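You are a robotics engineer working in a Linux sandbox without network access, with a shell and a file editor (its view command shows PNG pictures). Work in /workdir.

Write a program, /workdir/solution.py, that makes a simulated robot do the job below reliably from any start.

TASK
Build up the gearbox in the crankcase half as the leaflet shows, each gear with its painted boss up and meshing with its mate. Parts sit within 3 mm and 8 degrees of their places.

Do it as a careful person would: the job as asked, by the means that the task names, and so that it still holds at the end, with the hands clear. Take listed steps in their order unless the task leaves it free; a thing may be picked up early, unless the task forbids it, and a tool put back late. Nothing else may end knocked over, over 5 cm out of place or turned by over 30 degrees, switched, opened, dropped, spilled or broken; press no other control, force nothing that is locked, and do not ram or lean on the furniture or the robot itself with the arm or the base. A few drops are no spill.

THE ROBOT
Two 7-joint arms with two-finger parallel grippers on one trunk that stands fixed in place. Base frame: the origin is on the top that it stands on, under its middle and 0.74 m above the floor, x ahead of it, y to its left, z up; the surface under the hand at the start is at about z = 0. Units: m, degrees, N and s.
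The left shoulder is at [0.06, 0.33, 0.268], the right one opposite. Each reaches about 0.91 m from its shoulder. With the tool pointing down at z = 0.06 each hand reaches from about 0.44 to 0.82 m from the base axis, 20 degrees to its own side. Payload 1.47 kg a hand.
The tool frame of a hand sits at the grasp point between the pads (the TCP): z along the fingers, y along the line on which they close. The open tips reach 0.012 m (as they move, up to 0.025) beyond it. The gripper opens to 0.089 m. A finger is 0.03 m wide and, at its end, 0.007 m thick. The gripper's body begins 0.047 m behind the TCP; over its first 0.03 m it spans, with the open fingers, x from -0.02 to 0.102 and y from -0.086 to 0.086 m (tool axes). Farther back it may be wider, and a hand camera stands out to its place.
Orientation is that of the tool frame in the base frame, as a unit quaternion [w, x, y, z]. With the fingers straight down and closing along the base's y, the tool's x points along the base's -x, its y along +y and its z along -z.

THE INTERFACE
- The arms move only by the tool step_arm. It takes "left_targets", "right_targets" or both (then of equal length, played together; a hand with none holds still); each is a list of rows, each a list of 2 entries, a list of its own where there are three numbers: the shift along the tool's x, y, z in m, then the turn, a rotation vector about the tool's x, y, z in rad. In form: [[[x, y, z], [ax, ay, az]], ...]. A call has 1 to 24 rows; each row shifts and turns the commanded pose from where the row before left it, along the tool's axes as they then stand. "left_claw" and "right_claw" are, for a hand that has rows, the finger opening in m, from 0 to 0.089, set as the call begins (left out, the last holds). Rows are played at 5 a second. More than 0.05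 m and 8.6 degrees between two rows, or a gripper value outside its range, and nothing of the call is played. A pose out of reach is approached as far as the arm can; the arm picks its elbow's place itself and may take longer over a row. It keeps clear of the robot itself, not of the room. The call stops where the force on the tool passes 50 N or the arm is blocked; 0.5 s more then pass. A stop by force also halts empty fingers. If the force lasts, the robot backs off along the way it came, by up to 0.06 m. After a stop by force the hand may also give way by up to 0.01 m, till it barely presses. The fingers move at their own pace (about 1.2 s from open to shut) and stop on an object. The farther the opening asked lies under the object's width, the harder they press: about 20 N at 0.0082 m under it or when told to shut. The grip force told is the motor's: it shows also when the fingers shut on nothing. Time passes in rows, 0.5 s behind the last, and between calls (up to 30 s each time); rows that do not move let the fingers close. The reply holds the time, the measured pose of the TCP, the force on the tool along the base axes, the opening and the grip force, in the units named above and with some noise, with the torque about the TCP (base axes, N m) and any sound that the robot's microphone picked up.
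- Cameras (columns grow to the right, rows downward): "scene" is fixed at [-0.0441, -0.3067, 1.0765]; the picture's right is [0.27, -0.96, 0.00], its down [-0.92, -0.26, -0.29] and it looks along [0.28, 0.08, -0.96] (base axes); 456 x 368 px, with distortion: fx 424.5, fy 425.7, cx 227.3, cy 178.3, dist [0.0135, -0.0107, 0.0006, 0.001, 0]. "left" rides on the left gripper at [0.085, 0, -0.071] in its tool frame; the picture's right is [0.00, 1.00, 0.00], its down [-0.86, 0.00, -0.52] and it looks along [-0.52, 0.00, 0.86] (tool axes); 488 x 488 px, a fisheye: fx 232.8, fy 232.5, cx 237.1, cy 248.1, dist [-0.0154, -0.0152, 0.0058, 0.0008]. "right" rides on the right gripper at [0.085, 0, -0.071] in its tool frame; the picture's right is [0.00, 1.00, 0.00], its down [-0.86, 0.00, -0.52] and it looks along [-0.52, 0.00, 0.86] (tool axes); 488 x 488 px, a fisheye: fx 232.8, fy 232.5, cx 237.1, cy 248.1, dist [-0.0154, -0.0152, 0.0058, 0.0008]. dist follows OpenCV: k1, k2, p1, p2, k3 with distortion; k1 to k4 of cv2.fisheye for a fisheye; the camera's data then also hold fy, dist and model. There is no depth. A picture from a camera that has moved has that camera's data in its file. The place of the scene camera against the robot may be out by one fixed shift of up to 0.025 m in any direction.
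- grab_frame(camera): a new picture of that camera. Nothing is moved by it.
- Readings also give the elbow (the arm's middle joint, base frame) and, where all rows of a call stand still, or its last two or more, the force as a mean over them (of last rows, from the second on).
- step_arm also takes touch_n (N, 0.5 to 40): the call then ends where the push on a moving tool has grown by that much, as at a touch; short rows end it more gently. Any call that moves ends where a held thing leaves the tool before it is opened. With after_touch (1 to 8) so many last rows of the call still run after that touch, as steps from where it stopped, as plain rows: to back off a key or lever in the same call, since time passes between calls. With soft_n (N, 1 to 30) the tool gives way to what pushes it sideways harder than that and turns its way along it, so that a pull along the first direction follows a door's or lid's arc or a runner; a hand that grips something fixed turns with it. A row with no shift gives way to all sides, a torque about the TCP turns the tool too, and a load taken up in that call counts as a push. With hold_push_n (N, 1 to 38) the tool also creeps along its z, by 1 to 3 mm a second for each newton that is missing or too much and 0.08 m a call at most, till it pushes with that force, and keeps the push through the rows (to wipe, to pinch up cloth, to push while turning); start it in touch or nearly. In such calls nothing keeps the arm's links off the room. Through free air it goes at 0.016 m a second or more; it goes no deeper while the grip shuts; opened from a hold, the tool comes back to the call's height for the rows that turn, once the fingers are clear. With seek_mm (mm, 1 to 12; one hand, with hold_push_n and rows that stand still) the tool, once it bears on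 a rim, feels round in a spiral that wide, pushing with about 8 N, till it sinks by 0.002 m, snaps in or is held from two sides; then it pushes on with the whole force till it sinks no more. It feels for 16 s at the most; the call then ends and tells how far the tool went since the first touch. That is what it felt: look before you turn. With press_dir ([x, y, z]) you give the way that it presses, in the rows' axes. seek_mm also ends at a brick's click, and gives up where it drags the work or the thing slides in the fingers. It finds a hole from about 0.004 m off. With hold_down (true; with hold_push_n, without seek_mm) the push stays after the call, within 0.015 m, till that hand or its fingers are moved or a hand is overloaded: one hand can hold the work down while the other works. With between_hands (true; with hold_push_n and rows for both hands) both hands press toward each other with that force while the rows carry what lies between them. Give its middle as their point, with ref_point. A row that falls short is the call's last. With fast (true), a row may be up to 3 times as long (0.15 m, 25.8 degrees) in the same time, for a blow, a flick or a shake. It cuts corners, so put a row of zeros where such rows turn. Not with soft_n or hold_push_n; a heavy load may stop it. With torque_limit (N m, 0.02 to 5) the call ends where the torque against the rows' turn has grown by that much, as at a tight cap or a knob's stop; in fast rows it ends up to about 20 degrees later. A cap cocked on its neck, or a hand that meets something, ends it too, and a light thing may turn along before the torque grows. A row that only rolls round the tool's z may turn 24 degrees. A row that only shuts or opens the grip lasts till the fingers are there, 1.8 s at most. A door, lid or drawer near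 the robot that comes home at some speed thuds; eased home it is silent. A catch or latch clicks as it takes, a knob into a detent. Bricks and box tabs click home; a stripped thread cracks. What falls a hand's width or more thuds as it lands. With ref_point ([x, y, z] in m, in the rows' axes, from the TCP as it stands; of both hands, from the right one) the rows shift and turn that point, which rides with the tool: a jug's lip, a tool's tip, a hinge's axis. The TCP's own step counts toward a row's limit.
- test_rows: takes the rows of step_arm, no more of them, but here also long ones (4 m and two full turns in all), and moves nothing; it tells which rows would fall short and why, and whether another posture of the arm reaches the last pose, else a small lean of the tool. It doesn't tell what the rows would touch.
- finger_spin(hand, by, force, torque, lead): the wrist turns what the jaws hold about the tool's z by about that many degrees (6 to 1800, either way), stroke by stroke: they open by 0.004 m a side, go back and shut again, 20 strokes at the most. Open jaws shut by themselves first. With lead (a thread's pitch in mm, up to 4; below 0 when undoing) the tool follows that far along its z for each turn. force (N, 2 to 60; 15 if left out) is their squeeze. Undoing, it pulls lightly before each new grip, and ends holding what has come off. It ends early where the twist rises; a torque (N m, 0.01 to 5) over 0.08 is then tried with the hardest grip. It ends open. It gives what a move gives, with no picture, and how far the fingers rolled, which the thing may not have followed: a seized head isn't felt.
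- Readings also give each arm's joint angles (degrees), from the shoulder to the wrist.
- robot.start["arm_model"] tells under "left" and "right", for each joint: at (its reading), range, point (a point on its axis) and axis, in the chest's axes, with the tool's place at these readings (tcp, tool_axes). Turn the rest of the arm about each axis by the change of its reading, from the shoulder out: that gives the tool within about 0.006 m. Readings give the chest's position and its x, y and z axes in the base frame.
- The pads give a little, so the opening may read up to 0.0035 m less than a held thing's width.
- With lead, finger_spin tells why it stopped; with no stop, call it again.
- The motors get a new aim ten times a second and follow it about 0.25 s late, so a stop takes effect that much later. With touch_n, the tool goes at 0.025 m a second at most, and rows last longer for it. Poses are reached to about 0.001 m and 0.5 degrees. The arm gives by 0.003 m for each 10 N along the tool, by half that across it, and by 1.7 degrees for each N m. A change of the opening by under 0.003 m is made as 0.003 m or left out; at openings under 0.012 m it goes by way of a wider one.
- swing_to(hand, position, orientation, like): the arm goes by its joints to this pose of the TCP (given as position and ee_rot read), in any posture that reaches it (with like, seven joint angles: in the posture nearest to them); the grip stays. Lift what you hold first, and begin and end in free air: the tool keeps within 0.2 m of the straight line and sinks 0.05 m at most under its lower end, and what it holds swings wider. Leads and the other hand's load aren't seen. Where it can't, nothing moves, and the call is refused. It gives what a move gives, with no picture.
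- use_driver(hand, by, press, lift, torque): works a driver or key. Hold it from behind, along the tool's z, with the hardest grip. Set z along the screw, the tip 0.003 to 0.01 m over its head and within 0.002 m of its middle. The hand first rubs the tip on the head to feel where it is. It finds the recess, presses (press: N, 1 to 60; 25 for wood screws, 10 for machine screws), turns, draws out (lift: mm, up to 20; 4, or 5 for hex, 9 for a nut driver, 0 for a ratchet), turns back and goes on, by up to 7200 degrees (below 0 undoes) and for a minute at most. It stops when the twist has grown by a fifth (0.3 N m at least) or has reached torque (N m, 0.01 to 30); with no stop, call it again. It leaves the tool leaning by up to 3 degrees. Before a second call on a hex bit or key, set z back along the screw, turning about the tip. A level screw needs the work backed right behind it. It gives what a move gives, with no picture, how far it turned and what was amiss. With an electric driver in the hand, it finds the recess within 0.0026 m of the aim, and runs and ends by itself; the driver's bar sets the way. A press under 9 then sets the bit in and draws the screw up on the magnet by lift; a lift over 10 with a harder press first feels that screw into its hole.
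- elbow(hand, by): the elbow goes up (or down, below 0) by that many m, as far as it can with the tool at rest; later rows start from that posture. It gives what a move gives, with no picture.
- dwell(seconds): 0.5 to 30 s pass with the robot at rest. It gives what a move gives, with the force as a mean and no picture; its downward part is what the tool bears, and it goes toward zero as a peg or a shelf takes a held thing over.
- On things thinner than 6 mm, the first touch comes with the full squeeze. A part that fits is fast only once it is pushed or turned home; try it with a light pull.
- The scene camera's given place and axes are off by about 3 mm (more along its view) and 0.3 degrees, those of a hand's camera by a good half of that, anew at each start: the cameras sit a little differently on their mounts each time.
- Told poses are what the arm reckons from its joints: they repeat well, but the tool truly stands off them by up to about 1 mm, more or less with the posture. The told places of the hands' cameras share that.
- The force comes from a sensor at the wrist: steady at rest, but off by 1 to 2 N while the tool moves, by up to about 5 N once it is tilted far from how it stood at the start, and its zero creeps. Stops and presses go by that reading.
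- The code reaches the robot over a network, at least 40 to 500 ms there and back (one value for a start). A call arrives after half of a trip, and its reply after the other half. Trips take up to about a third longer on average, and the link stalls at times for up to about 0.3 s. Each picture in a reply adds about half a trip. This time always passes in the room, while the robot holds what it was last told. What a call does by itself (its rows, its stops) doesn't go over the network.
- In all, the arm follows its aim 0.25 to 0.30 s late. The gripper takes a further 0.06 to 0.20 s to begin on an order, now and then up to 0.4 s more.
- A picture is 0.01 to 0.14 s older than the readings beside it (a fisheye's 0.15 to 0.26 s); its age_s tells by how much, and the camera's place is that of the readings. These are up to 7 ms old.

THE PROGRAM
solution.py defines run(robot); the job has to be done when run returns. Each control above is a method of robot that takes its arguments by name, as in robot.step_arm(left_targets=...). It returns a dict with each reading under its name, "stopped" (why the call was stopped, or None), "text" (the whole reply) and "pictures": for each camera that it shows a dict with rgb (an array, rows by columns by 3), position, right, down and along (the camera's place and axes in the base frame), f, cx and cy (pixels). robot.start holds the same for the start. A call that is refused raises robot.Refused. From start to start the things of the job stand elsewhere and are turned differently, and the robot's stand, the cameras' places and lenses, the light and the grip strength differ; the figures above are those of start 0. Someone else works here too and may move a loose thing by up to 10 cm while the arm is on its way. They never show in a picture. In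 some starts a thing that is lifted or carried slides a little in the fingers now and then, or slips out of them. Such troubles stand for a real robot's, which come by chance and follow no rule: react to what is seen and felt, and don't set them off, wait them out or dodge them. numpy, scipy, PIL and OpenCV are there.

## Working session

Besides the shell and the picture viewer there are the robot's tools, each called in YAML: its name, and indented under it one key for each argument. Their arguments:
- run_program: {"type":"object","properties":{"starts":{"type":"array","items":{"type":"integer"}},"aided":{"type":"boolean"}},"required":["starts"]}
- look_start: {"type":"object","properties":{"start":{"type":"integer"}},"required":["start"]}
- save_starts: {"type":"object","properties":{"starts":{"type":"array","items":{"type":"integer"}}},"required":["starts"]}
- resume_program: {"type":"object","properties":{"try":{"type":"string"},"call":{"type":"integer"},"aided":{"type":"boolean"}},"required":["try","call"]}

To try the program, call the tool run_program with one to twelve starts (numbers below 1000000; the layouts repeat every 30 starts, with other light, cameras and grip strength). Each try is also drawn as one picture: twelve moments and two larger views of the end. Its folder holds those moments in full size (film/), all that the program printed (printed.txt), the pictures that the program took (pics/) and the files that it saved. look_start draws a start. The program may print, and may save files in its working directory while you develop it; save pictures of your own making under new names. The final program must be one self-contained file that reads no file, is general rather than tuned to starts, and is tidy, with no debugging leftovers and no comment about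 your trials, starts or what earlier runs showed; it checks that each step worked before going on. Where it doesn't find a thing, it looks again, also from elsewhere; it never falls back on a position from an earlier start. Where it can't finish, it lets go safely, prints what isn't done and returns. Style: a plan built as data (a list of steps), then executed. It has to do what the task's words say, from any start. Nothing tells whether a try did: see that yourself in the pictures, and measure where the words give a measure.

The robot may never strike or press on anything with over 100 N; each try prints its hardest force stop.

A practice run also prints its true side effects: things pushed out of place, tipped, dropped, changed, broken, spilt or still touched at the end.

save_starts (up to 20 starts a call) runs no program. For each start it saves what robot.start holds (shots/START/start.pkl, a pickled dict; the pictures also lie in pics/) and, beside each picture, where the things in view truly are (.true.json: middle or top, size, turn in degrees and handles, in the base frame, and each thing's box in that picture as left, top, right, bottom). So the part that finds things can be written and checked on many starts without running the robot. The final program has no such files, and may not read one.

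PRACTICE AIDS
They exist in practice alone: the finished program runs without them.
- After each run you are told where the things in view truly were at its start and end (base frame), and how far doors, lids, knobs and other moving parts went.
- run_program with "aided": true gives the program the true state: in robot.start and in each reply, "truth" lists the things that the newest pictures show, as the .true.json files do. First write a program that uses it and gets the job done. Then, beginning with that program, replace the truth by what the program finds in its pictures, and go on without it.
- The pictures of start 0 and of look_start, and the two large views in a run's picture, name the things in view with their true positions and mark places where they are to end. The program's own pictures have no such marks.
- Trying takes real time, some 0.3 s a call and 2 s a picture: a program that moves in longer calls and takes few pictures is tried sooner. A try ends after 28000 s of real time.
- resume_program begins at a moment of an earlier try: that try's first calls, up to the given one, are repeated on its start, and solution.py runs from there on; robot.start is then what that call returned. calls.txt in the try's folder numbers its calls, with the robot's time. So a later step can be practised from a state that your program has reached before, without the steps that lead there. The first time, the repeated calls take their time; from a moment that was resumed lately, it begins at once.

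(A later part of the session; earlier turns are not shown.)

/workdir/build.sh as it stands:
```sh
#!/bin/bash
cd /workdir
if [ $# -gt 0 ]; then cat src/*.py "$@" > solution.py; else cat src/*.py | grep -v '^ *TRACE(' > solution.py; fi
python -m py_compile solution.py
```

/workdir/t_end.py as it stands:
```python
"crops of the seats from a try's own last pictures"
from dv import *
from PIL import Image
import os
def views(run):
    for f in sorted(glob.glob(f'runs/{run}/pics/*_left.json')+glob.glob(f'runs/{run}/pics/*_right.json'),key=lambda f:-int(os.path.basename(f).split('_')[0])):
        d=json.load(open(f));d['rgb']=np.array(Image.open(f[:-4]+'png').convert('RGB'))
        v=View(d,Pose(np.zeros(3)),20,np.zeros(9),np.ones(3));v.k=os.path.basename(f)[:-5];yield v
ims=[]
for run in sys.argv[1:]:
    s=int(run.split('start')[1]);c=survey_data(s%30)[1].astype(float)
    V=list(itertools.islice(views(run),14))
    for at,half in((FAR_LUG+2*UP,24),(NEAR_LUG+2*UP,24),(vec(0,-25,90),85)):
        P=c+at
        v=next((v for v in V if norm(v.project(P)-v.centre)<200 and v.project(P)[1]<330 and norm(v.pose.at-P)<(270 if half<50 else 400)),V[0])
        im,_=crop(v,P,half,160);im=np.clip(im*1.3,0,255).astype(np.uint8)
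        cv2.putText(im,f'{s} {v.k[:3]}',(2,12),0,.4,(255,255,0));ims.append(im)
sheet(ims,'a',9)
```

View /workdir/v/a.png

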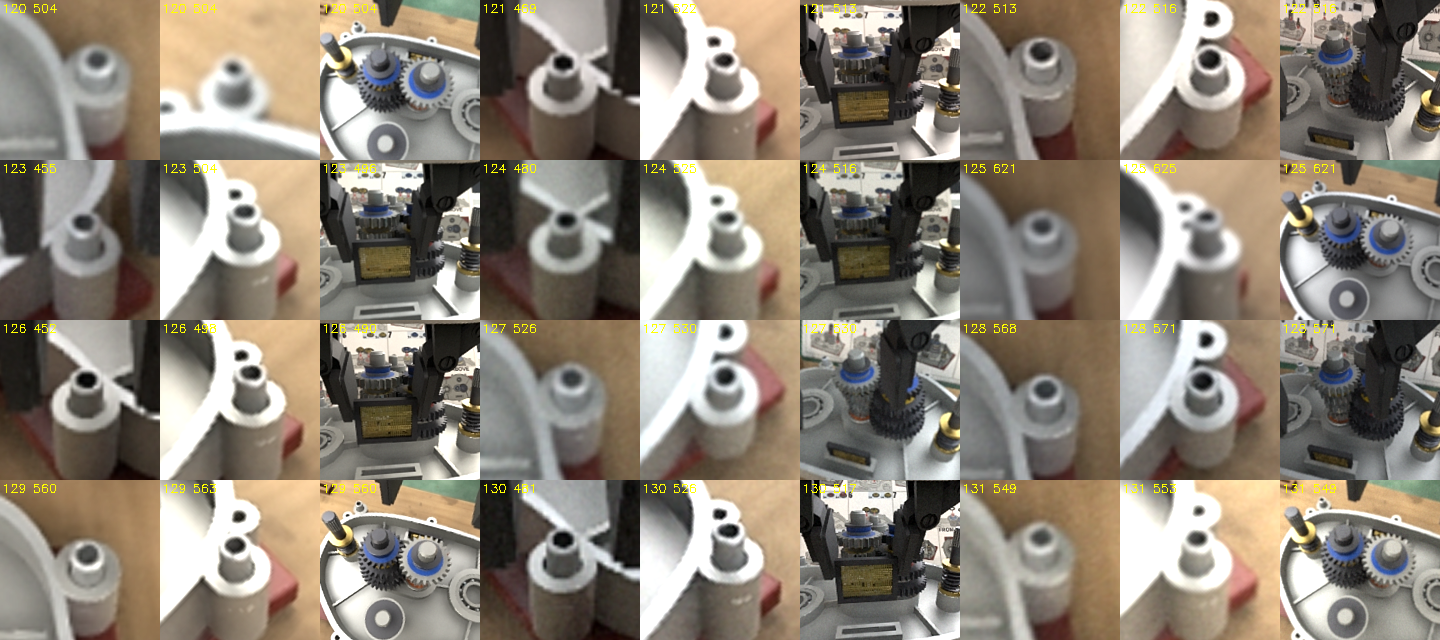

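run_program:
  starts: [132,133,134,135,136,137,138,139,140,141,142,143]

```text
start 132: the program ran to its end; ended at 893 s after 474 calls; force stops 0; side effects: none; picture: runs/032_start132/film.png
truly, at the start (base frame, m): shaft bearing middle [0.094, -0.09, 0.006], turned -138.0 degrees; shaft bearing middle [0.166, 0.202, 0.018], turned 24.0 degrees; main shaft middle [0.466, 0.254, 0.052], turned 168.0 degrees; lay shaft middle [0.411, 0.235, 0.065], turned -90.0 degrees; white marked lay gear middle [0.405, -0.205, 0.02], turned -162.0 degrees; red marked main gear middle [0.251, 0.302, 0.02], turned -40.0 degrees; red marked lay gear middle [0.435, -0.374, 0.02], turned 108.0 degrees; yellow marked main gear middle [0.333, 0.26, 0.02], turned -90.0 degrees; yellow marked lay gear middle [0.308, -0.23, 0.02], turned -90.0 degrees; blue marked main gear middle [0.319, 0.338, 0.02], turned 71.0 degrees; blue marked lay gear middle [0.283, -0.362, 0.02], turned -124.0 degrees; thrust washer middle [0.248, 0.19, 0.021], turned -90.0 degrees; thrust washer middle [0.248, 0.25, 0.021], turned -90.0 degrees; shift drum middle [0.288, 0.184, 0.058], turned 159.0 degrees; kick start spindle middle [0.411, 0.338, 0.062], turned -90.0 degrees; oil strainer middle [0.193, -0.23, 0.029], turned -90.0 degrees
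truly, at the end (base frame, m): shaft bearing middle [0.319, -0.003, 0.056], turned 175.0 degrees; main shaft middle [0.319, -0.003, 0.09], turned 123.0 degrees; lay shaft middle [0.319, -0.045, 0.09], turned -129.0 degrees; white marked lay gear middle [0.32, -0.045, 0.071], turned -96.0 degrees; red marked main gear middle [0.319, -0.003, 0.087], turned -62.0 degrees; red marked lay gear middle [0.319, -0.045, 0.087], turned -138.0 degrees; yellow marked main gear middle [0.319, -0.003, 0.103], turned -131.0 degrees; yellow marked lay gear middle [0.32, -0.045, 0.103], turned -28.0 degrees; blue marked main gear middle [0.319, -0.003, 0.119], turned -10.0 degrees; blue marked lay gear middle [0.319, -0.045, 0.119], turned -28.0 degrees; thrust washer middle [0.32, -0.045, 0.128], turned -89.0 degrees; thrust washer middle [0.319, -0.003, 0.128], turned -90.0 degrees; shift drum middle [0.379, -0.021, 0.084], turned 175.0 degrees; kick start spindle middle [0.307, -0.104, 0.082], turned -161.0 degrees; oil strainer middle [0.263, -0.01, 0.053], turned 90.0 degrees; hollow dowel middle [0.245, -0.112, 0.06], turned -48.0 degrees
The gearbox is built up.

start 133: the program ran to its end; ended at 847 s after 475 calls; force stops 0; side effects: none; picture: runs/032_start133/film.png
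truly, at the start (base frame, m): shaft bearing middle [0.112, 0.152, 0.006], turned -165.0 degrees; shaft bearing middle [0.203, -0.152, 0.018], turned -27.0 degrees; main shaft middle [0.428, 0.025, 0.064], turned -78.0 degrees; lay shaft middle [0.461, 0.085, 0.065], turned -90.0 degrees; white marked lay gear middle [0.448, -0.38, 0.02], turned -90.0 degrees; red marked main gear middle [0.383, 0.035, 0.02], turned -90.0 degrees; red marked lay gear middle [0.488, -0.504, 0.02], turned -24.0 degrees; yellow marked main gear middle [0.366, 0.104, 0.02], turned 48.0 degrees; yellow marked lay gear middle [0.344, -0.363, 0.02], turned 58.0 degrees; blue marked main gear middle [0.337, 0.192, 0.02], turned 77.0 degrees; blue marked lay gear middle [0.358, -0.475, 0.02], turned -90.0 degrees; thrust washer middle [0.298, 0.04, 0.021], turned -90.0 degrees; thrust washer middle [0.298, 0.1, 0.021], turned -90.0 degrees; shift drum middle [0.518, 0.181, 0.046], turned 75.0 degrees; kick start spindle middle [0.407, 0.188, 0.056], turned 127.0 degrees; oil strainer middle [0.243, -0.38, 0.029], turned -90.0 degrees
truly, at the end (base frame, m): shaft bearing middle [0.369, -0.153, 0.056], turned -51.0 degrees; main shaft middle [0.369, -0.153, 0.09], turned -101.0 degrees; lay shaft middle [0.369, -0.195, 0.09], turned -78.0 degrees; white marked lay gear middle [0.37, -0.195, 0.071], turned -143.0 degrees; red marked main gear middle [0.37, -0.153, 0.087], turned -94.0 degrees; red marked lay gear middle [0.37, -0.195, 0.087], turned 75.0 degrees; yellow marked main gear middle [0.369, -0.153, 0.103], turned 60.0 degrees; yellow marked lay gear middle [0.37, -0.195, 0.103], turned 146.0 degrees; blue marked main gear middle [0.369, -0.154, 0.119], turned 77.0 degrees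; blue marked lay gear middle [0.369, -0.195, 0.119], turned 16.0 degrees; thrust washer middle [0.37, -0.153, 0.128], turned -88.0 degrees; thrust washer middle [0.37, -0.195, 0.128], turned -96.0 degrees; shift drum middle [0.429, -0.171, 0.084], turned 75.0 degrees; kick start spindle middle [0.357, -0.253, 0.082], turned 120.0 degrees; oil strainer middle [0.313, -0.16, 0.053], turned -90.0 degrees; hollow dowel middle [0.295, -0.262, 0.06], turned -48.0 degrees
red main gear (picture 5): it is not where it was
The gearbox is built up.

start 134: the program ran to its end; ended at 944 s after 473 calls; force stops 0; side effects: none; picture: runs/032_start134/film.png
truly, at the start (base frame, m): shaft bearing middle [0.229, 0.102, 0.018], turned -3.0 degrees; shaft bearing middle [0.204, 0.18, 0.018], turned 114.0 degrees; main shaft middle [0.494, 0.175, 0.064], turned 85.0 degrees; lay shaft middle [0.461, 0.235, 0.065], turned -90.0 degrees; white marked lay gear middle [0.448, -0.23, 0.02], turned -90.0 degrees; red marked main gear middle [0.414, 0.173, 0.02], turned -144.0 degrees; red marked lay gear middle [0.448, -0.367, 0.02], turned 111.0 degrees; yellow marked main gear middle [0.399, 0.253, 0.02], turned -118.0 degrees; yellow marked lay gear middle [0.359, -0.207, 0.02], turned 167.0 degrees; blue marked main gear middle [0.375, 0.354, 0.02], turned -157.0 degrees; blue marked lay gear middle [0.366, -0.299, 0.02], turned 86.0 degrees; thrust washer middle [0.298, 0.19, 0.021], turned -90.0 degrees; thrust washer middle [0.298, 0.25, 0.021], turned -90.0 degrees; shift drum middle [0.323, 0.245, 0.058], turned 37.0 degrees; kick start spindle middle [0.512, 0.275, 0.044], turned 156.0 degrees; oil strainer middle [0.243, -0.23, 0.029],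 turned -90.0 degrees
truly, at the end (base frame, m): shaft bearing middle [0.369, -0.003, 0.056], turned -38.0 degrees; main shaft middle [0.369, -0.003, 0.09], turned 74.0 degrees; lay shaft middle [0.369, -0.045, 0.09], turned -127.0 degrees; white marked lay gear middle [0.369, -0.045, 0.071], turned -15.0 degrees; red marked main gear middle [0.369, -0.003, 0.087], turned 115.0 degrees; red marked lay gear middle [0.37, -0.045, 0.087], turned -142.0 degrees; yellow marked main gear middle [0.369, -0.003, 0.103], turned 179.0 degrees; yellow marked lay gear middle [0.37, -0.045, 0.103], turned -107.0 degrees; blue marked main gear middle [0.37, -0.003, 0.119], turned 151.0 degrees; blue marked lay gear middle [0.37, -0.045, 0.119], turned -168.0 degrees; thrust washer middle [0.369, -0.003, 0.128], turned -93.0 degrees; thrust washer middle [0.37, -0.045, 0.128], turned -97.0 degrees; shift drum middle [0.429, -0.022, 0.084], turned 37.0 degrees; kick start spindle middle [0.357, -0.103, 0.082], turned 94.0 degrees; oil strainer middle [0.313, -0.01, 0.053], turned -90.0 degrees; hollow dowel middle [0.295, -0.112, 0.06], turned 10.0 degrees
blue main gear (picture 7): it is not where it was
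near dowel (picture 10): it lies otherwise than it seemed
The gearbox is built up.

start 135: the program ran to its end; ended at 816 s after 451 calls; force stops 0; side effects: none; picture: runs/032_start135/film.png
truly, at the start (base frame, m): shaft bearing middle [0.144, 0.215, 0.006], turned 118.0 degrees; shaft bearing middle [0.199, 0.132, 0.018], turned 1.0 degrees; main shaft middle [0.461, 0.235, 0.065], turned -90.0 degrees; lay shaft middle [0.462, 0.285, 0.065], turned -90.0 degrees; white marked lay gear middle [0.448, -0.18, 0.02], turned -90.0 degrees; red marked main gear middle [0.396, 0.237, 0.02], turned 71.0 degrees; red marked lay gear middle [0.463, -0.328, 0.02], turned -121.0 degrees; yellow marked main gear middle [0.405, 0.295, 0.02], turned -64.0 degrees; yellow marked lay gear middle [0.303, -0.136, 0.02], turned -73.0 degrees; blue marked main gear middle [0.383, 0.385, 0.02], turned -90.0 degrees; blue marked lay gear middle [0.335, -0.267, 0.02], turned 5.0 degrees; thrust washer middle [0.298, 0.24, 0.021], turned -90.0 degrees; thrust washer middle [0.298, 0.3, 0.021], turned -90.0 degrees; shift drum middle [0.513, 0.296, 0.046], turned -21.0 degrees; kick start spindle middle [0.311, 0.366, 0.056], turned 3.0 degrees; oil strainer middle [0.243, -0.18, 0.029], turned -90.0 degrees
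truly, at the end (base frame, m): shaft bearing middle [0.369, 0.047, 0.056], turned 18.0 degrees; main shaft middle [0.369, 0.047, 0.09], turned -99.0 degrees; lay shaft middle [0.369, 0.005, 0.09], turned -135.0 degrees; white marked lay gear middle [0.37, 0.005, 0.071], turned -26.0 degrees; red marked main gear middle [0.37, 0.047, 0.087], turned 3.0 degrees; red marked lay gear middle [0.37, 0.004, 0.087], turned -48.0 degrees; yellow marked lay gear middle [0.369, 0.005, 0.103], turned -31.0 degrees; blue marked main gear middle [0.369, 0.047, 0.119], turned 161.0 degrees; blue marked lay gear middle [0.369, 0.004, 0.119], turned 82.0 degrees; thrust washer middle [0.369, 0.047, 0.128], turned -95.0 degrees; thrust washer middle [0.369, 0.004, 0.128], turned -98.0 degrees; shift drum middle [0.429, 0.029, 0.084], turned -33.0 degrees; kick start spindle middle [0.357, -0.053, 0.082], turned -80.0 degrees; oil strainer middle [0.313, 0.039, 0.053], turned -90.0 degrees; hollow dowel middle [0.295, -0.061, 0.06], turned -148.0 degrees; hollow dowel middle [0.444, 0.135, 0.06], turned 174.0 degrees
The gearbox is built up.

start 136: the program ran to its end; ended at 972 s after 471 calls; force stops 0; side effects: none; picture: runs/032_start136/film.png
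truly, at the start (base frame, m): shaft bearing middle [0.148, 0.208, 0.006], turned -150.0 degrees; shaft bearing middle [0.198, 0.272, 0.018], turned 108.0 degrees; main shaft middle [0.461, 0.135, 0.065], turned -90.0 degrees; lay shaft middle [0.461, 0.185, 0.065], turned -90.0 degrees; white marked lay gear middle [0.458, -0.278, 0.02], turned 96.0 degrees; red marked main gear middle [0.514, 0.3, 0.014], turned -64.0 degrees; red marked lay gear middle [0.501, -0.382, 0.019], turned 161.0 degrees; yellow marked main gear middle [0.385, 0.232, 0.02], turned 166.0 degrees; yellow marked lay gear middle [0.358, -0.28, 0.02], turned -90.0 degrees; blue marked main gear middle [0.35, 0.299, 0.02], turned -96.0 degrees; blue marked lay gear middle [0.347, -0.363, 0.02], turned -81.0 degrees; thrust washer middle [0.298, 0.14, 0.021], turned -90.0 degrees; thrust washer middle [0.298, 0.2, 0.021], turned -90.0 degrees; shift drum middle [0.327, 0.194, 0.058], turned 106.0 degrees; kick start spindle middle [0.579, 0.234, 0.014], turned 95.0 degrees; oil strainer middle [0.243, -0.28, 0.029], turned -90.0 degrees
truly, at the end (base frame, m): shaft bearing middle [0.369, -0.053, 0.056], turned 180.0 degrees; main shaft middle [0.369, -0.053, 0.09], turned -105.0 degrees; lay shaft middle [0.369, -0.095, 0.09], turned -129.0 degrees; white marked lay gear middle [0.369, -0.095, 0.071], turned 177.0 degrees; red marked main gear middle [0.369, -0.053, 0.087], turned -154.0 degrees; red marked lay gear middle [0.369, -0.095, 0.087], turned -111.0 degrees; yellow marked main gear middle [0.369, -0.053, 0.103], turned 115.0 degrees; yellow marked lay gear middle [0.369, -0.095, 0.103], turned -11.0 degrees; blue marked main gear middle [0.369, -0.053, 0.119], turned -69.0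 degrees; blue marked lay gear middle [0.369, -0.095, 0.119], turned 23.0 degrees; thrust washer middle [0.369, -0.054, 0.128], turned -92.0 degrees; thrust washer middle [0.369, -0.095, 0.128], turned -94.0 degrees; shift drum middle [0.429, -0.071, 0.084], turned 38.0 degrees; kick start spindle middle [0.357, -0.154, 0.082], turned 93.0 degrees; oil strainer middle [0.313, -0.06, 0.053], turned -89.0 degrees; hollow dowel middle [0.295, -0.162, 0.06], turned -148.0 degrees
The gearbox is built up.

start 137: the program ran to its end; ended at 879 s after 469 calls; force stops 0; side effects: none; picture: runs/032_start137/film.png
truly, at the start (base frame, m): shaft bearing middle [0.2, -0.046, 0.018], turned -167.0 degrees; shaft bearing middle [0.229, 0.399, 0.018], turned -1.0 degrees; main shaft middle [0.461, 0.235, 0.065], turned -90.0 degrees; lay shaft middle [0.462, 0.285, 0.065], turned -90.0 degrees; white marked lay gear middle [0.448, -0.18, 0.02], turned -90.0 degrees; red marked main gear middle [0.512, 0.308, 0.014], turned -61.0 degrees; red marked lay gear middle [0.438, -0.308, 0.02], turned -122.0 degrees; yellow marked main gear middle [0.368, 0.308, 0.02], turned 98.0 degrees; yellow marked lay gear middle [0.362, -0.148, 0.02], turned -23.0 degrees; blue marked main gear middle [0.517, 0.399, 0.015], turned 129.0 degrees; blue marked lay gear middle [0.332, -0.297, 0.02], turned -107.0 degrees; thrust washer middle [0.298, 0.24, 0.021], turned -90.0 degrees; thrust washer middle [0.298, 0.3, 0.021], turned -90.0 degrees; shift drum middle [0.39, 0.404, 0.058], turned 64.0 degrees; kick start spindle middle [0.329, 0.221, 0.056], turned 52.0 degrees; oil strainer middle [0.243, -0.18, 0.029], turned -90.0 degrees
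truly, at the end (base frame, m): shaft bearing middle [0.369, 0.047, 0.056], turned -134.0 degrees; main shaft middle [0.369, 0.047, 0.09], turned -157.0 degrees; lay shaft middle [0.369, 0.005, 0.09], turned -131.0 degrees; white marked lay gear middle [0.369, 0.005, 0.071], turned -4.0 degrees; red marked main gear middle [0.369, 0.047, 0.087], turned -39.0 degrees; red marked lay gear middle [0.37, 0.005, 0.087], turned -47.0 degrees; yellow marked main gear middle [0.37, 0.047, 0.103], turned 48.0 degrees; yellow marked lay gear middle [0.369, 0.005, 0.103], turned 36.0 degrees; blue marked main gear middle [0.369, 0.047, 0.119], turned 85.0 degrees; blue marked lay gear middle [0.369, 0.005, 0.119], turned -26.0 degrees; thrust washer middle [0.369, 0.005, 0.128], turned 92.0 degrees; thrust washer middle [0.369, 0.046, 0.128], turned -77.0 degrees; shift drum middle [0.429, 0.029, 0.084], turned 32.0 degrees; kick start spindle middle [0.357, -0.054, 0.082], turned 4.0 degrees; oil strainer middle [0.313, 0.04, 0.053], turned -90.0 degrees; hollow dowel middle [0.444, 0.134, 0.06], turned 175.0 degrees
red main gear (picture 5): the fingers met something
The gearbox is built up.

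start 138: the program ran to its end; ended at 1135 s after 568 calls; force stops 0; side effects: none; picture: runs/032_start138/film.png
truly, at the start (base frame, m): shaft bearing middle [0.19, -0.09, 0.018], turned -77.0 degrees; shaft bearing middle [0.053, -0.07, 0.006], turned -11.0 degrees; main shaft middle [0.467, 0.281, 0.052], turned -85.0 degrees; lay shaft middle [0.411, 0.235, 0.065], turned -90.0 degrees; white marked lay gear middle [0.404, -0.218, 0.02], turned 171.0 degrees; red marked main gear middle [0.333, 0.185, 0.02], turned -90.0 degrees; red marked lay gear middle [0.455, -0.318, 0.018], turned 24.0 degrees; yellow marked main gear middle [0.354, 0.242, 0.02], turned 106.0 degrees; yellow marked lay gear middle [0.307, -0.256, 0.02], turned 152.0 degrees; blue marked main gear middle [0.327, 0.324, 0.02], turned -27.0 degrees; blue marked lay gear middle [0.294, -0.357, 0.02], turned 169.0 degrees; thrust washer middle [0.248, 0.19, 0.021], turned -90.0 degrees; thrust washer middle [0.248, 0.25, 0.021], turned -90.0 degrees; shift drum middle [0.291, 0.255, 0.058], turned -101.0 degrees; kick start spindle middle [0.411, 0.338, 0.062], turned -90.0 degrees; oil strainer middle [0.193, -0.23, 0.029], turned -90.0 degrees
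truly, at the end (base frame, m): shaft bearing middle [0.319, -0.003, 0.056], turned -135.0 degrees; main shaft middle [0.319, -0.003, 0.09], turned -169.0 degrees; lay shaft middle [0.319, -0.045, 0.09], turned -121.0 degrees; white marked lay gear middle [0.32, -0.045, 0.071], turned -93.0 degrees; red marked lay gear middle [0.319, -0.045, 0.087], turned 144.0 degrees; yellow marked lay gear middle [0.319, -0.045, 0.103], turned -145.0 degrees; blue marked main gear middle [0.319, -0.002, 0.119], turned -121.0 degrees; blue marked lay gear middle [0.319, -0.045, 0.119], turned -95.0 degrees; thrust washer middle [0.319, -0.003, 0.128], turned -99.0 degrees; thrust washer middle [0.319, -0.045, 0.128], turned -89.0 degrees; shift drum middle [0.379, -0.021, 0.084], turned -155.0 degrees; kick start spindle middle [0.307, -0.103, 0.082], turned -171.0 degrees; oil strainer middle [0.263, -0.01, 0.053], turned 91.0 degrees; hollow dowel middle [0.394, 0.085, 0.06], turned 123.0 degrees; hollow dowel middle [0.245, -0.111, 0.06], turned -104.0 degrees; blue work shirt middle [0.331, 0.542, 0.048], its own corners (two of the hem, then the upper outer ends) [[0.326, 0.636, 0.008], [0.35, 0.53, 0.006], [0.204, 0.626, 0.016], [0.394, 0.609, 0.005]], the middle of its top edge [0.294, 0.431, 0.008], 12% lying open
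red lay gear (picture 5): it lies otherwise than it seemed
red lay gear (picture 5): it lies otherwise than it seemed
shift drum (picture 9): it slipped out of the fingers
kick start spindle (picture 9): it slipped out of the fingers
near dowel (picture 10): it lies otherwise than it seemed
near dowel (picture 10): it slipped out of the fingers
The gearbox is built up.

start 139: the program ran to its end; ended at 1503 s after 666 calls; force stops 0; side effects: none; picture: runs/032_start139/film.png
truly, at the start (base frame, m): shaft bearing middle [0.125, 0.232, 0.006], turned 140.0 degrees; shaft bearing middle [0.114, 0.015, 0.006], turned -118.0 degrees; main shaft middle [0.383, 0.251, 0.064], turned 174.0 degrees; lay shaft middle [0.462, 0.285, 0.065], turned -90.0 degrees; white marked lay gear middle [0.448, -0.18, 0.02], turned -90.0 degrees; red marked main gear middle [0.325, 0.4, 0.02], turned -89.0 degrees; red marked lay gear middle [0.433, -0.311, 0.02], turned -169.0 degrees; yellow marked main gear middle [0.504, 0.329, 0.018], turned 85.0 degrees; yellow marked lay gear middle [0.368, -0.142, 0.02], turned -4.0 degrees; blue marked main gear middle [0.383, 0.385, 0.02], turned -90.0 degrees; blue marked lay gear middle [0.34, -0.222, 0.02], turned -38.0 degrees; thrust washer middle [0.298, 0.24, 0.021], turned -90.0 degrees; thrust washer middle [0.298, 0.3, 0.021], turned -90.0 degrees; shift drum middle [0.51, 0.402, 0.046], turned -94.0 degrees; kick start spindle middle [0.316, 0.276, 0.056], turned 130.0 degrees; oil strainer middle [0.243, -0.18, 0.029], turned -90.0 degrees
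truly, at the end (base frame, m): shaft bearing middle [0.369, 0.046, 0.056], turned 125.0 degrees; main shaft middle [0.369, 0.046, 0.09], turned 137.0 degrees; lay shaft middle [0.369, 0.005, 0.09], turned -138.0 degrees; white marked lay gear middle [0.369, 0.005, 0.071], turned -30.0 degrees; red marked main gear middle [0.37, 0.046, 0.087], turned 147.0 degrees; red marked lay gear middle [0.369, 0.005, 0.087], turned -94.0 degrees; yellow marked main gear middle [0.369, 0.047, 0.103], turned 11.0 degrees; yellow marked lay gear middle [0.369, 0.005, 0.103], turned 63.0 degrees; blue marked main gear middle [0.369, 0.047, 0.119], turned -170.0 degrees; blue marked lay gear middle [0.369, 0.005, 0.119], turned 64.0 degrees; thrust washer middle [0.37, 0.046, 0.128], turned -74.0 degrees; thrust washer middle [0.369, 0.004, 0.128], turned -96.0 degrees; shift drum middle [0.429, 0.029, 0.084], turned -117.0 degrees; kick start spindle middle [0.357, -0.053, 0.082], turned 71.0 degrees; oil strainer middle [0.313, 0.039, 0.053], turned -90.0 degrees; hollow dowel middle [0.444, 0.134, 0.06], turned 113.0 degrees
yellow main gear (picture 6): it lies otherwise than it seemed
yellow main gear (picture 6): the fingers did not close on it
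lay shaft's thrust washer (picture 8): something is not where it was
lay shaft's thrust washer (picture 8): no grip on it is in reach
lay shaft's thrust washer (picture 8): the right arm falls short
The gearbox is built up.

start 140: the program ran to its end; ended at 892 s after 463 calls; force stops 0; side effects: none; picture: runs/032_start140/film.png
truly, at the start (base frame, m): shaft bearing middle [0.175, 0.23, 0.012], turned -94.0 degrees; shaft bearing middle [0.179, -0.026, 0.013], turned -24.0 degrees; main shaft middle [0.367, 0.149, 0.064], turned -79.0 degrees; lay shaft middle [0.461, 0.185, 0.065], turned -90.0 degrees; white marked lay gear middle [0.448, -0.28, 0.02], turned -90.0 degrees; red marked main gear middle [0.513, 0.293, 0.014], turned 157.0 degrees; red marked lay gear middle [0.485, -0.388, 0.02], turned 152.0 degrees; yellow marked main gear middle [0.518, 0.22, 0.014], turned 41.0 degrees; yellow marked lay gear middle [0.358, -0.28, 0.02], turned -90.0 degrees; blue marked main gear middle [0.398, 0.298, 0.02], turned 15.0 degrees; blue marked lay gear middle [0.388, -0.346, 0.02], turned 176.0 degrees; thrust washer middle [0.298, 0.14, 0.021], turned -90.0 degrees; thrust washer middle [0.298, 0.2, 0.021], turned -90.0 degrees; shift drum middle [0.415, 0.129, 0.058], turned -179.0 degrees; kick start spindle middle [0.303, 0.248, 0.056], turned -85.0 degrees; oil strainer middle [0.243, -0.28, 0.029], turned -90.0 degrees
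truly, at the end (base frame, m): shaft bearing middle [0.369, -0.053, 0.056], turned 78.0 degrees; main shaft middle [0.369, -0.053, 0.09], turned -105.0 degrees; lay shaft middle [0.369, -0.095, 0.09], turned -120.0 degrees; white marked lay gear middle [0.369, -0.095, 0.071], turned -16.0 degrees; red marked lay gear middle [0.369, -0.095, 0.087], turned -126.0 degrees; yellow marked lay gear middle [0.369, -0.095, 0.103], turned -19.0 degrees; blue marked main gear middle [0.369, -0.053, 0.119], turned 14.0 degrees; blue marked lay gear middle [0.369, -0.095, 0.119], turned -91.0 degrees; thrust washer middle [0.37, -0.053, 0.128], turned -95.0 degrees; thrust washer middle [0.37, -0.095, 0.128], turned -90.0 degrees; shift drum middle [0.429, -0.071, 0.084], turned -167.0 degrees; kick start spindle middle [0.357, -0.153, 0.082], turned -138.0 degrees; oil strainer middle [0.313, -0.06, 0.053], turned -90.0 degrees; hollow dowel middle [0.295, -0.162, 0.06], turned -179.0 degrees; hollow dowel middle [0.444, 0.035, 0.06], turned 142.0 degrees; blue work shirt middle [0.353, 0.494, 0.048], its own corners (two of the hem, then the upper outer ends) [[0.349, 0.588, 0.008], [0.372, 0.482, 0.006], [0.226, 0.579, 0.016], [0.416, 0.561, 0.005]], the middle of its top edge [0.315, 0.384, 0.008], 12% lying open
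lay shaft's bearing (picture 2): the fingers met something
The gearbox is built up.

start 141: the program ran to its end; ended at 976 s after 513 calls; force stops 0; side effects: none; picture: runs/032_start141/film.png
truly, at the start (base frame, m): shaft bearing middle [0.259, 0.273, 0.018], turned 72.0 degrees; shaft bearing middle [0.102, 0.207, 0.006], turned 178.0 degrees; main shaft middle [0.528, 0.124, 0.05], turned 143.0 degrees; lay shaft middle [0.461, 0.185, 0.065], turned -90.0 degrees; white marked lay gear middle [0.474, -0.294, 0.02], turned -87.0 degrees; red marked main gear middle [0.512, 0.227, 0.014], turned 0.0 degrees; red marked lay gear middle [0.448, -0.375, 0.02], turned -90.0 degrees; yellow marked main gear middle [0.413, 0.154, 0.02], turned 163.0 degrees; yellow marked lay gear middle [0.358, -0.28, 0.02], turned -90.0 degrees; blue marked main gear middle [0.383, 0.285, 0.02], turned -90.0 degrees; blue marked lay gear middle [0.333, -0.427, 0.02], turned 167.0 degrees; thrust washer middle [0.298, 0.14, 0.021], turned -90.0 degrees; thrust washer middle [0.298, 0.2, 0.021], turned -90.0 degrees; shift drum middle [0.321, 0.273, 0.058], turned -33.0 degrees; kick start spindle middle [0.461, 0.288, 0.062], turned -90.0 degrees; oil strainer middle [0.243, -0.28, 0.029], turned -90.0 degrees
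truly, at the end (base frame, m): main shaft middle [0.369, -0.053, 0.09], turned -21.0 degrees; lay shaft middle [0.369, -0.095, 0.09], turned -127.0 degrees; white marked lay gear middle [0.369, -0.095, 0.071], turned 4.0 degrees; red marked lay gear middle [0.369, -0.095, 0.087], turned -5.0 degrees; yellow marked lay gear middle [0.369, -0.095, 0.103], turned -15.0 degrees; blue marked main gear middle [0.369, -0.053, 0.119], turned 159.0 degrees; blue marked lay gear middle [0.369, -0.095, 0.119], turned -83.0 degrees; thrust washer middle [0.369, -0.053, 0.128], turned -90.0 degrees; thrust washer middle [0.369, -0.095, 0.128], turned -98.0 degrees; shift drum middle [0.429, -0.071, 0.084], turned -39.0 degrees; kick start spindle middle [0.357, -0.153, 0.082], turned -160.0 degrees; oil strainer middle [0.313, -0.06, 0.053], turned -89.0 degrees; hollow dowel middle [0.294, -0.161, 0.06], turned -141.0 degrees; hollow dowel middle [0.443, 0.035, 0.06], turned -173.0 degrees; blue work shirt middle [0.354, 0.478, 0.048], its own corners (two of the hem, then the upper outer ends) [[0.347, 0.572, 0.008], [0.373, 0.467, 0.006], [0.224, 0.559, 0.016], [0.415, 0.547, 0.005]], the middle of its top edge [0.32, 0.367, 0.008], 12% lying open; orange washing basket middle [0.332, 0.47, 0.043], turned -91.0 degrees
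yellow lay gear (picture 6): it is not where it was
yellow lay gear (picture 6): it slipped out of the fingers
blue main gear (picture 7): it slipped out of the fingers
The gearbox is built up.

start 142: the program ran to its end; ended at 866 s after 480 calls; force stops 0; side effects: none; picture: runs/032_start142/film.png
truly, at the start (base frame, m): shaft bearing middle [0.189, 0.282, 0.018], turned 32.0 degrees; shaft bearing middle [0.247, 0.424, 0.018], turned -122.0 degrees; main shaft middle [0.42, 0.378, 0.064], turned -53.0 degrees; lay shaft middle [0.462, 0.335, 0.065], turned -90.0 degrees; white marked lay gear middle [0.455, -0.108, 0.02], turned 151.0 degrees; red marked main gear middle [0.344, 0.352, 0.02], turned 99.0 degrees; red marked lay gear middle [0.438, -0.238, 0.02], turned 54.0 degrees; yellow marked main gear middle [0.315, 0.412, 0.02], turned 111.0 degrees; yellow marked lay gear middle [0.303, -0.089, 0.02], turned 18.0 degrees; blue marked main gear middle [0.383, 0.435, 0.02], turned -90.0 degrees; blue marked lay gear middle [0.354, -0.182, 0.02], turned 170.0 degrees; thrust washer middle [0.298, 0.29, 0.021], turned -90.0 degrees; thrust washer middle [0.298, 0.35, 0.021], turned -90.0 degrees; shift drum middle [0.331, 0.276, 0.058], turned -75.0 degrees; kick start spindle middle [0.515, 0.355, 0.044], turned -123.0 degrees; oil strainer middle [0.243, -0.13, 0.029], turned -90.0 degrees
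truly, at the end (base frame, m): shaft bearing middle [0.369, 0.097, 0.056], turned 121.0 degrees; main shaft middle [0.369, 0.097, 0.09], turned -140.0 degrees; lay shaft middle [0.369, 0.055, 0.09], turned -140.0 degrees; white marked lay gear middle [0.37, 0.055, 0.071], turned 160.0 degrees; red marked main gear middle [0.369, 0.097, 0.087], turned 10.0 degrees; red marked lay gear middle [0.369, 0.055, 0.087], turned 111.0 degrees; yellow marked main gear middle [0.369, 0.097, 0.103], turned -15.0 degrees; yellow marked lay gear middle [0.369, 0.055, 0.103], turned 18.0 degrees; blue marked main gear middle [0.369, 0.097, 0.119], turned -172.0 degrees; blue marked lay gear middle [0.369, 0.054, 0.119], turned -130.0 degrees; thrust washer middle [0.37, 0.055, 0.128], turned -112.0 degrees; thrust washer middle [0.37, 0.097, 0.128], turned 103.0 degrees; shift drum middle [0.429, 0.079, 0.084], turned -79.0 degrees; kick start spindle middle [0.358, -0.003, 0.082], turned 157.0 degrees; oil strainer middle [0.314, 0.09, 0.053], turned -90.0 degrees; hollow dowel middle [0.444, 0.184, 0.06], turned -46.0 degrees
yellow lay gear (picture 6): it is not where it was
The gearbox is built up.

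start 143: the program ran to its end; ended at 859 s after 446 calls; force stops 0; side effects: none; picture: runs/032_start143/film.png
truly, at the start (base frame, m): shaft bearing middle [0.122, 0.043, 0.006], turned -140.0 degrees; shaft bearing middle [0.074, 0.159, 0.006], turned -35.0 degrees; main shaft middle [0.408, 0.367, 0.064], turned 29.0 degrees; lay shaft middle [0.462, 0.285, 0.065], turned -90.0 degrees; white marked lay gear middle [0.436, -0.184, 0.02], turned -2.0 degrees; red marked main gear middle [0.383, 0.235, 0.02], turned -90.0 degrees; red marked lay gear middle [0.448, -0.275, 0.02], turned -90.0 degrees; yellow marked main gear middle [0.36, 0.31, 0.02], turned 117.0 degrees; yellow marked lay gear middle [0.345, -0.203, 0.02], turned 114.0 degrees; blue marked main gear middle [0.33, 0.402, 0.02], turned -163.0 degrees; blue marked lay gear middle [0.358, -0.275, 0.02], turned -90.0 degrees; thrust washer middle [0.298, 0.24, 0.021], turned -90.0 degrees; thrust washer middle [0.298, 0.3, 0.021], turned -90.0 degrees; shift drum middle [0.511, 0.292, 0.046], turned -35.0 degrees; kick start spindle middle [0.583, 0.364, 0.014], turned 92.0 degrees; oil strainer middle [0.243, -0.18, 0.029], turned -90.0 degrees
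truly, at the end (base frame, m): shaft bearing middle [0.369, 0.047, 0.056], turned 145.0 degrees; main shaft middle [0.369, 0.047, 0.09], turned -59.0 degrees; lay shaft middle [0.37, 0.005, 0.09], turned -142.0 degrees; white marked lay gear middle [0.37, 0.005, 0.071], turned 85.0 degrees; red marked main gear middle [0.369, 0.047, 0.087], turned -156.0 degrees; red marked lay gear middle [0.37, 0.004, 0.087], turned -4.0 degrees; yellow marked main gear middle [0.369, 0.047, 0.103], turned 62.0 degrees; yellow marked lay gear middle [0.37, 0.005, 0.103], turned 170.0 degrees; blue marked main gear middle [0.369, 0.047, 0.119], turned 58.0 degrees; blue marked lay gear middle [0.37, 0.005, 0.119], turned -12.0 degrees; thrust washer middle [0.369, 0.047, 0.128], turned -101.0 degrees; thrust washer middle [0.369, 0.004, 0.128], turned -101.0 degrees; shift drum middle [0.429, 0.029, 0.084], turned -47.0 degrees; kick start spindle middle [0.357, -0.053, 0.082], turned 138.0 degrees; oil strainer middle [0.313, 0.04, 0.053], turned -91.0 degrees; hollow dowel middle [0.444, 0.135, 0.06], turned -165.0 degrees
The gearbox is built up.
```

```bash
cd /workdir; export OMP_NUM_THREADS=1 OPENBLAS_NUM_THREADS=1; python t_end.py $(ls runs | grep ^032_); awk '{print $1,$2,$4}' runs/032_start139/calls.txt | awk '{if($2-p>15)print "gap",$0, $2-p; p=$2}' | head -40; ls runs/032_start139/pics | grep png | tr '\n' ' ' | sed 's/\.png//g; s/_left/L/g; s/_right/R/g'
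```

```text
gap 41 127.4 step_arm 33.4
gap 270 639.2 step_arm 24.3
gap 423 976.2 test_rows 15.6
gap 484 1116.9 step_arm 20.9
gap 654 1473.1 step_arm 18.4
000L 000R 000_scene 006L 008L 011L 013L 016L 019L 022L 025L 028L 033R 036R 038R 041R 044R 046R 050R 053R 058L 062L 072L 087L 093L 097L 106L 122L 127L 131L 138L 148L 151L 153L 161L 170L 175R 177R 185R 193R 198L 200L 208L 216L 221R 224R 232R 240R 244R 246R 251L 254L 263L 265L 268L 270L 273L 275L 278L 281L 283L 286L 288L 290L 295R 297R 300R 302R 305R 308R 310R 314L 317L 319L 321L 323L 326L 330R 332R 334R 337R 339R 345L 347L 354L 363L 368R 370R 377R 387R 391L 394L 401L 411L 416R 418R 425R 435R 440L 442L 449L 457L 461L 464R 467R 469R 471R 487R 489R 501L 503L 505L 507L 510L 513L 515L 517L 521R 523R 526R 528R 530R 532R 535R 538L 541L 543L 546L 548L 550L 556R 559R 561R 563R 565R 569L 571L 578L 587L 589L 596L 604L 608L 610L 618L 626L 629L 631L 638L 646L 649L 651L 659L 667L 671R 673R 680R 689R 691R 697R 699R 706R 716R 719R 
```

View /workdir/v/a.png

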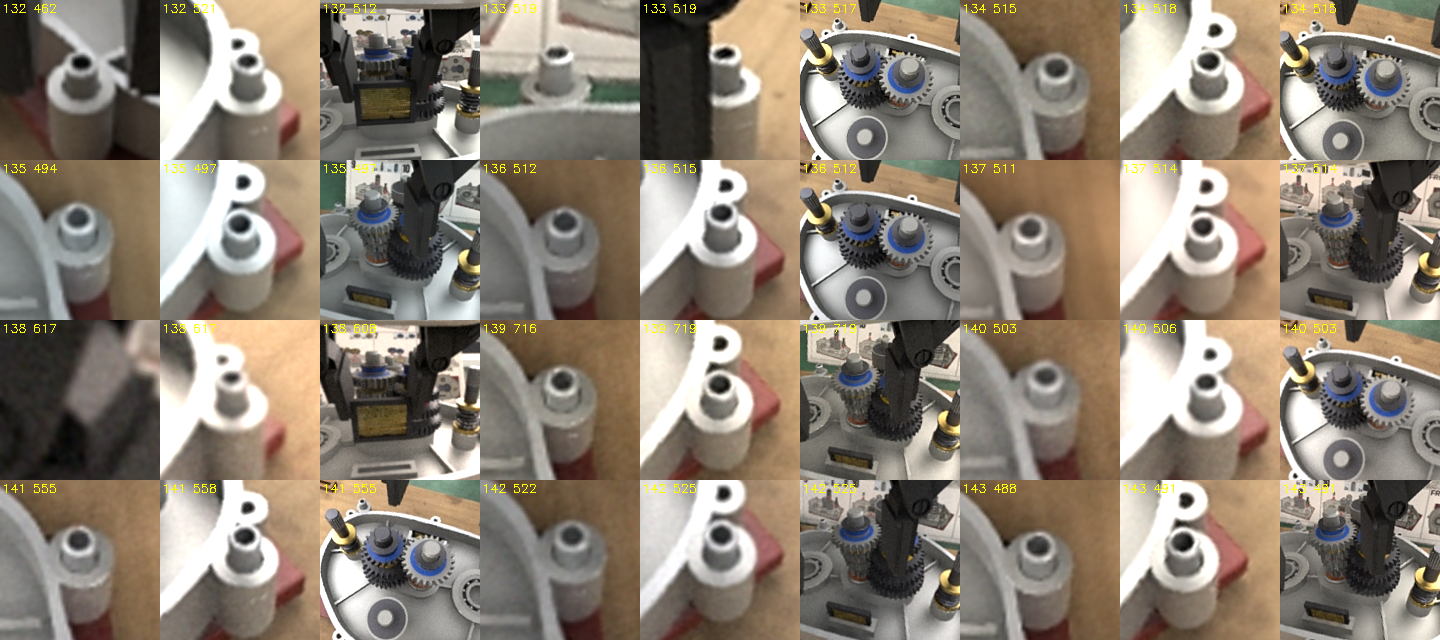

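View /workdir/runs/032_start139/film.png

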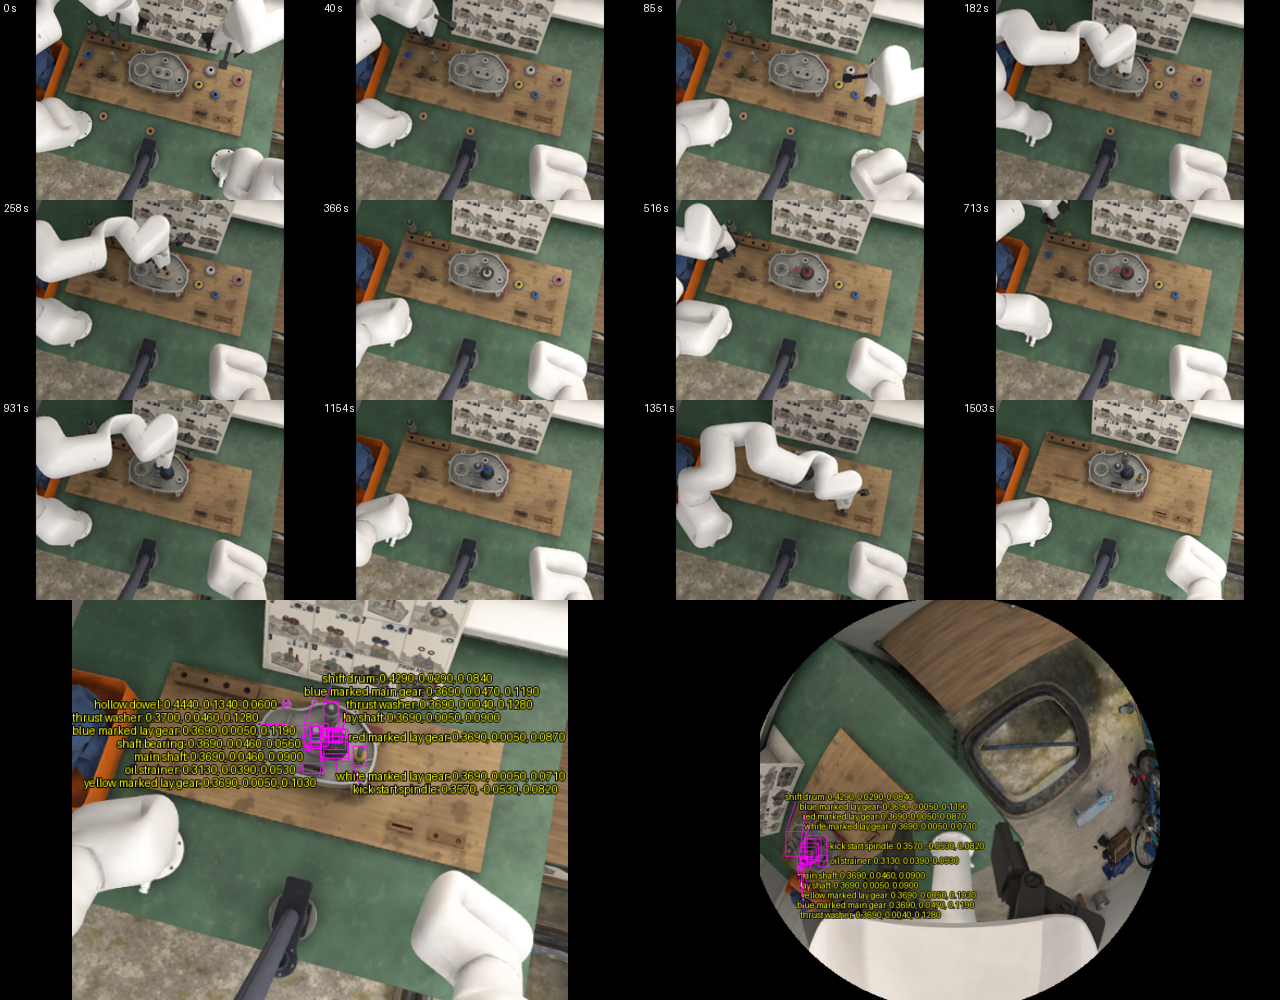

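```bash
cd /workdir; ./build.sh x_trace.py; echo ok
```

```text
ok
```

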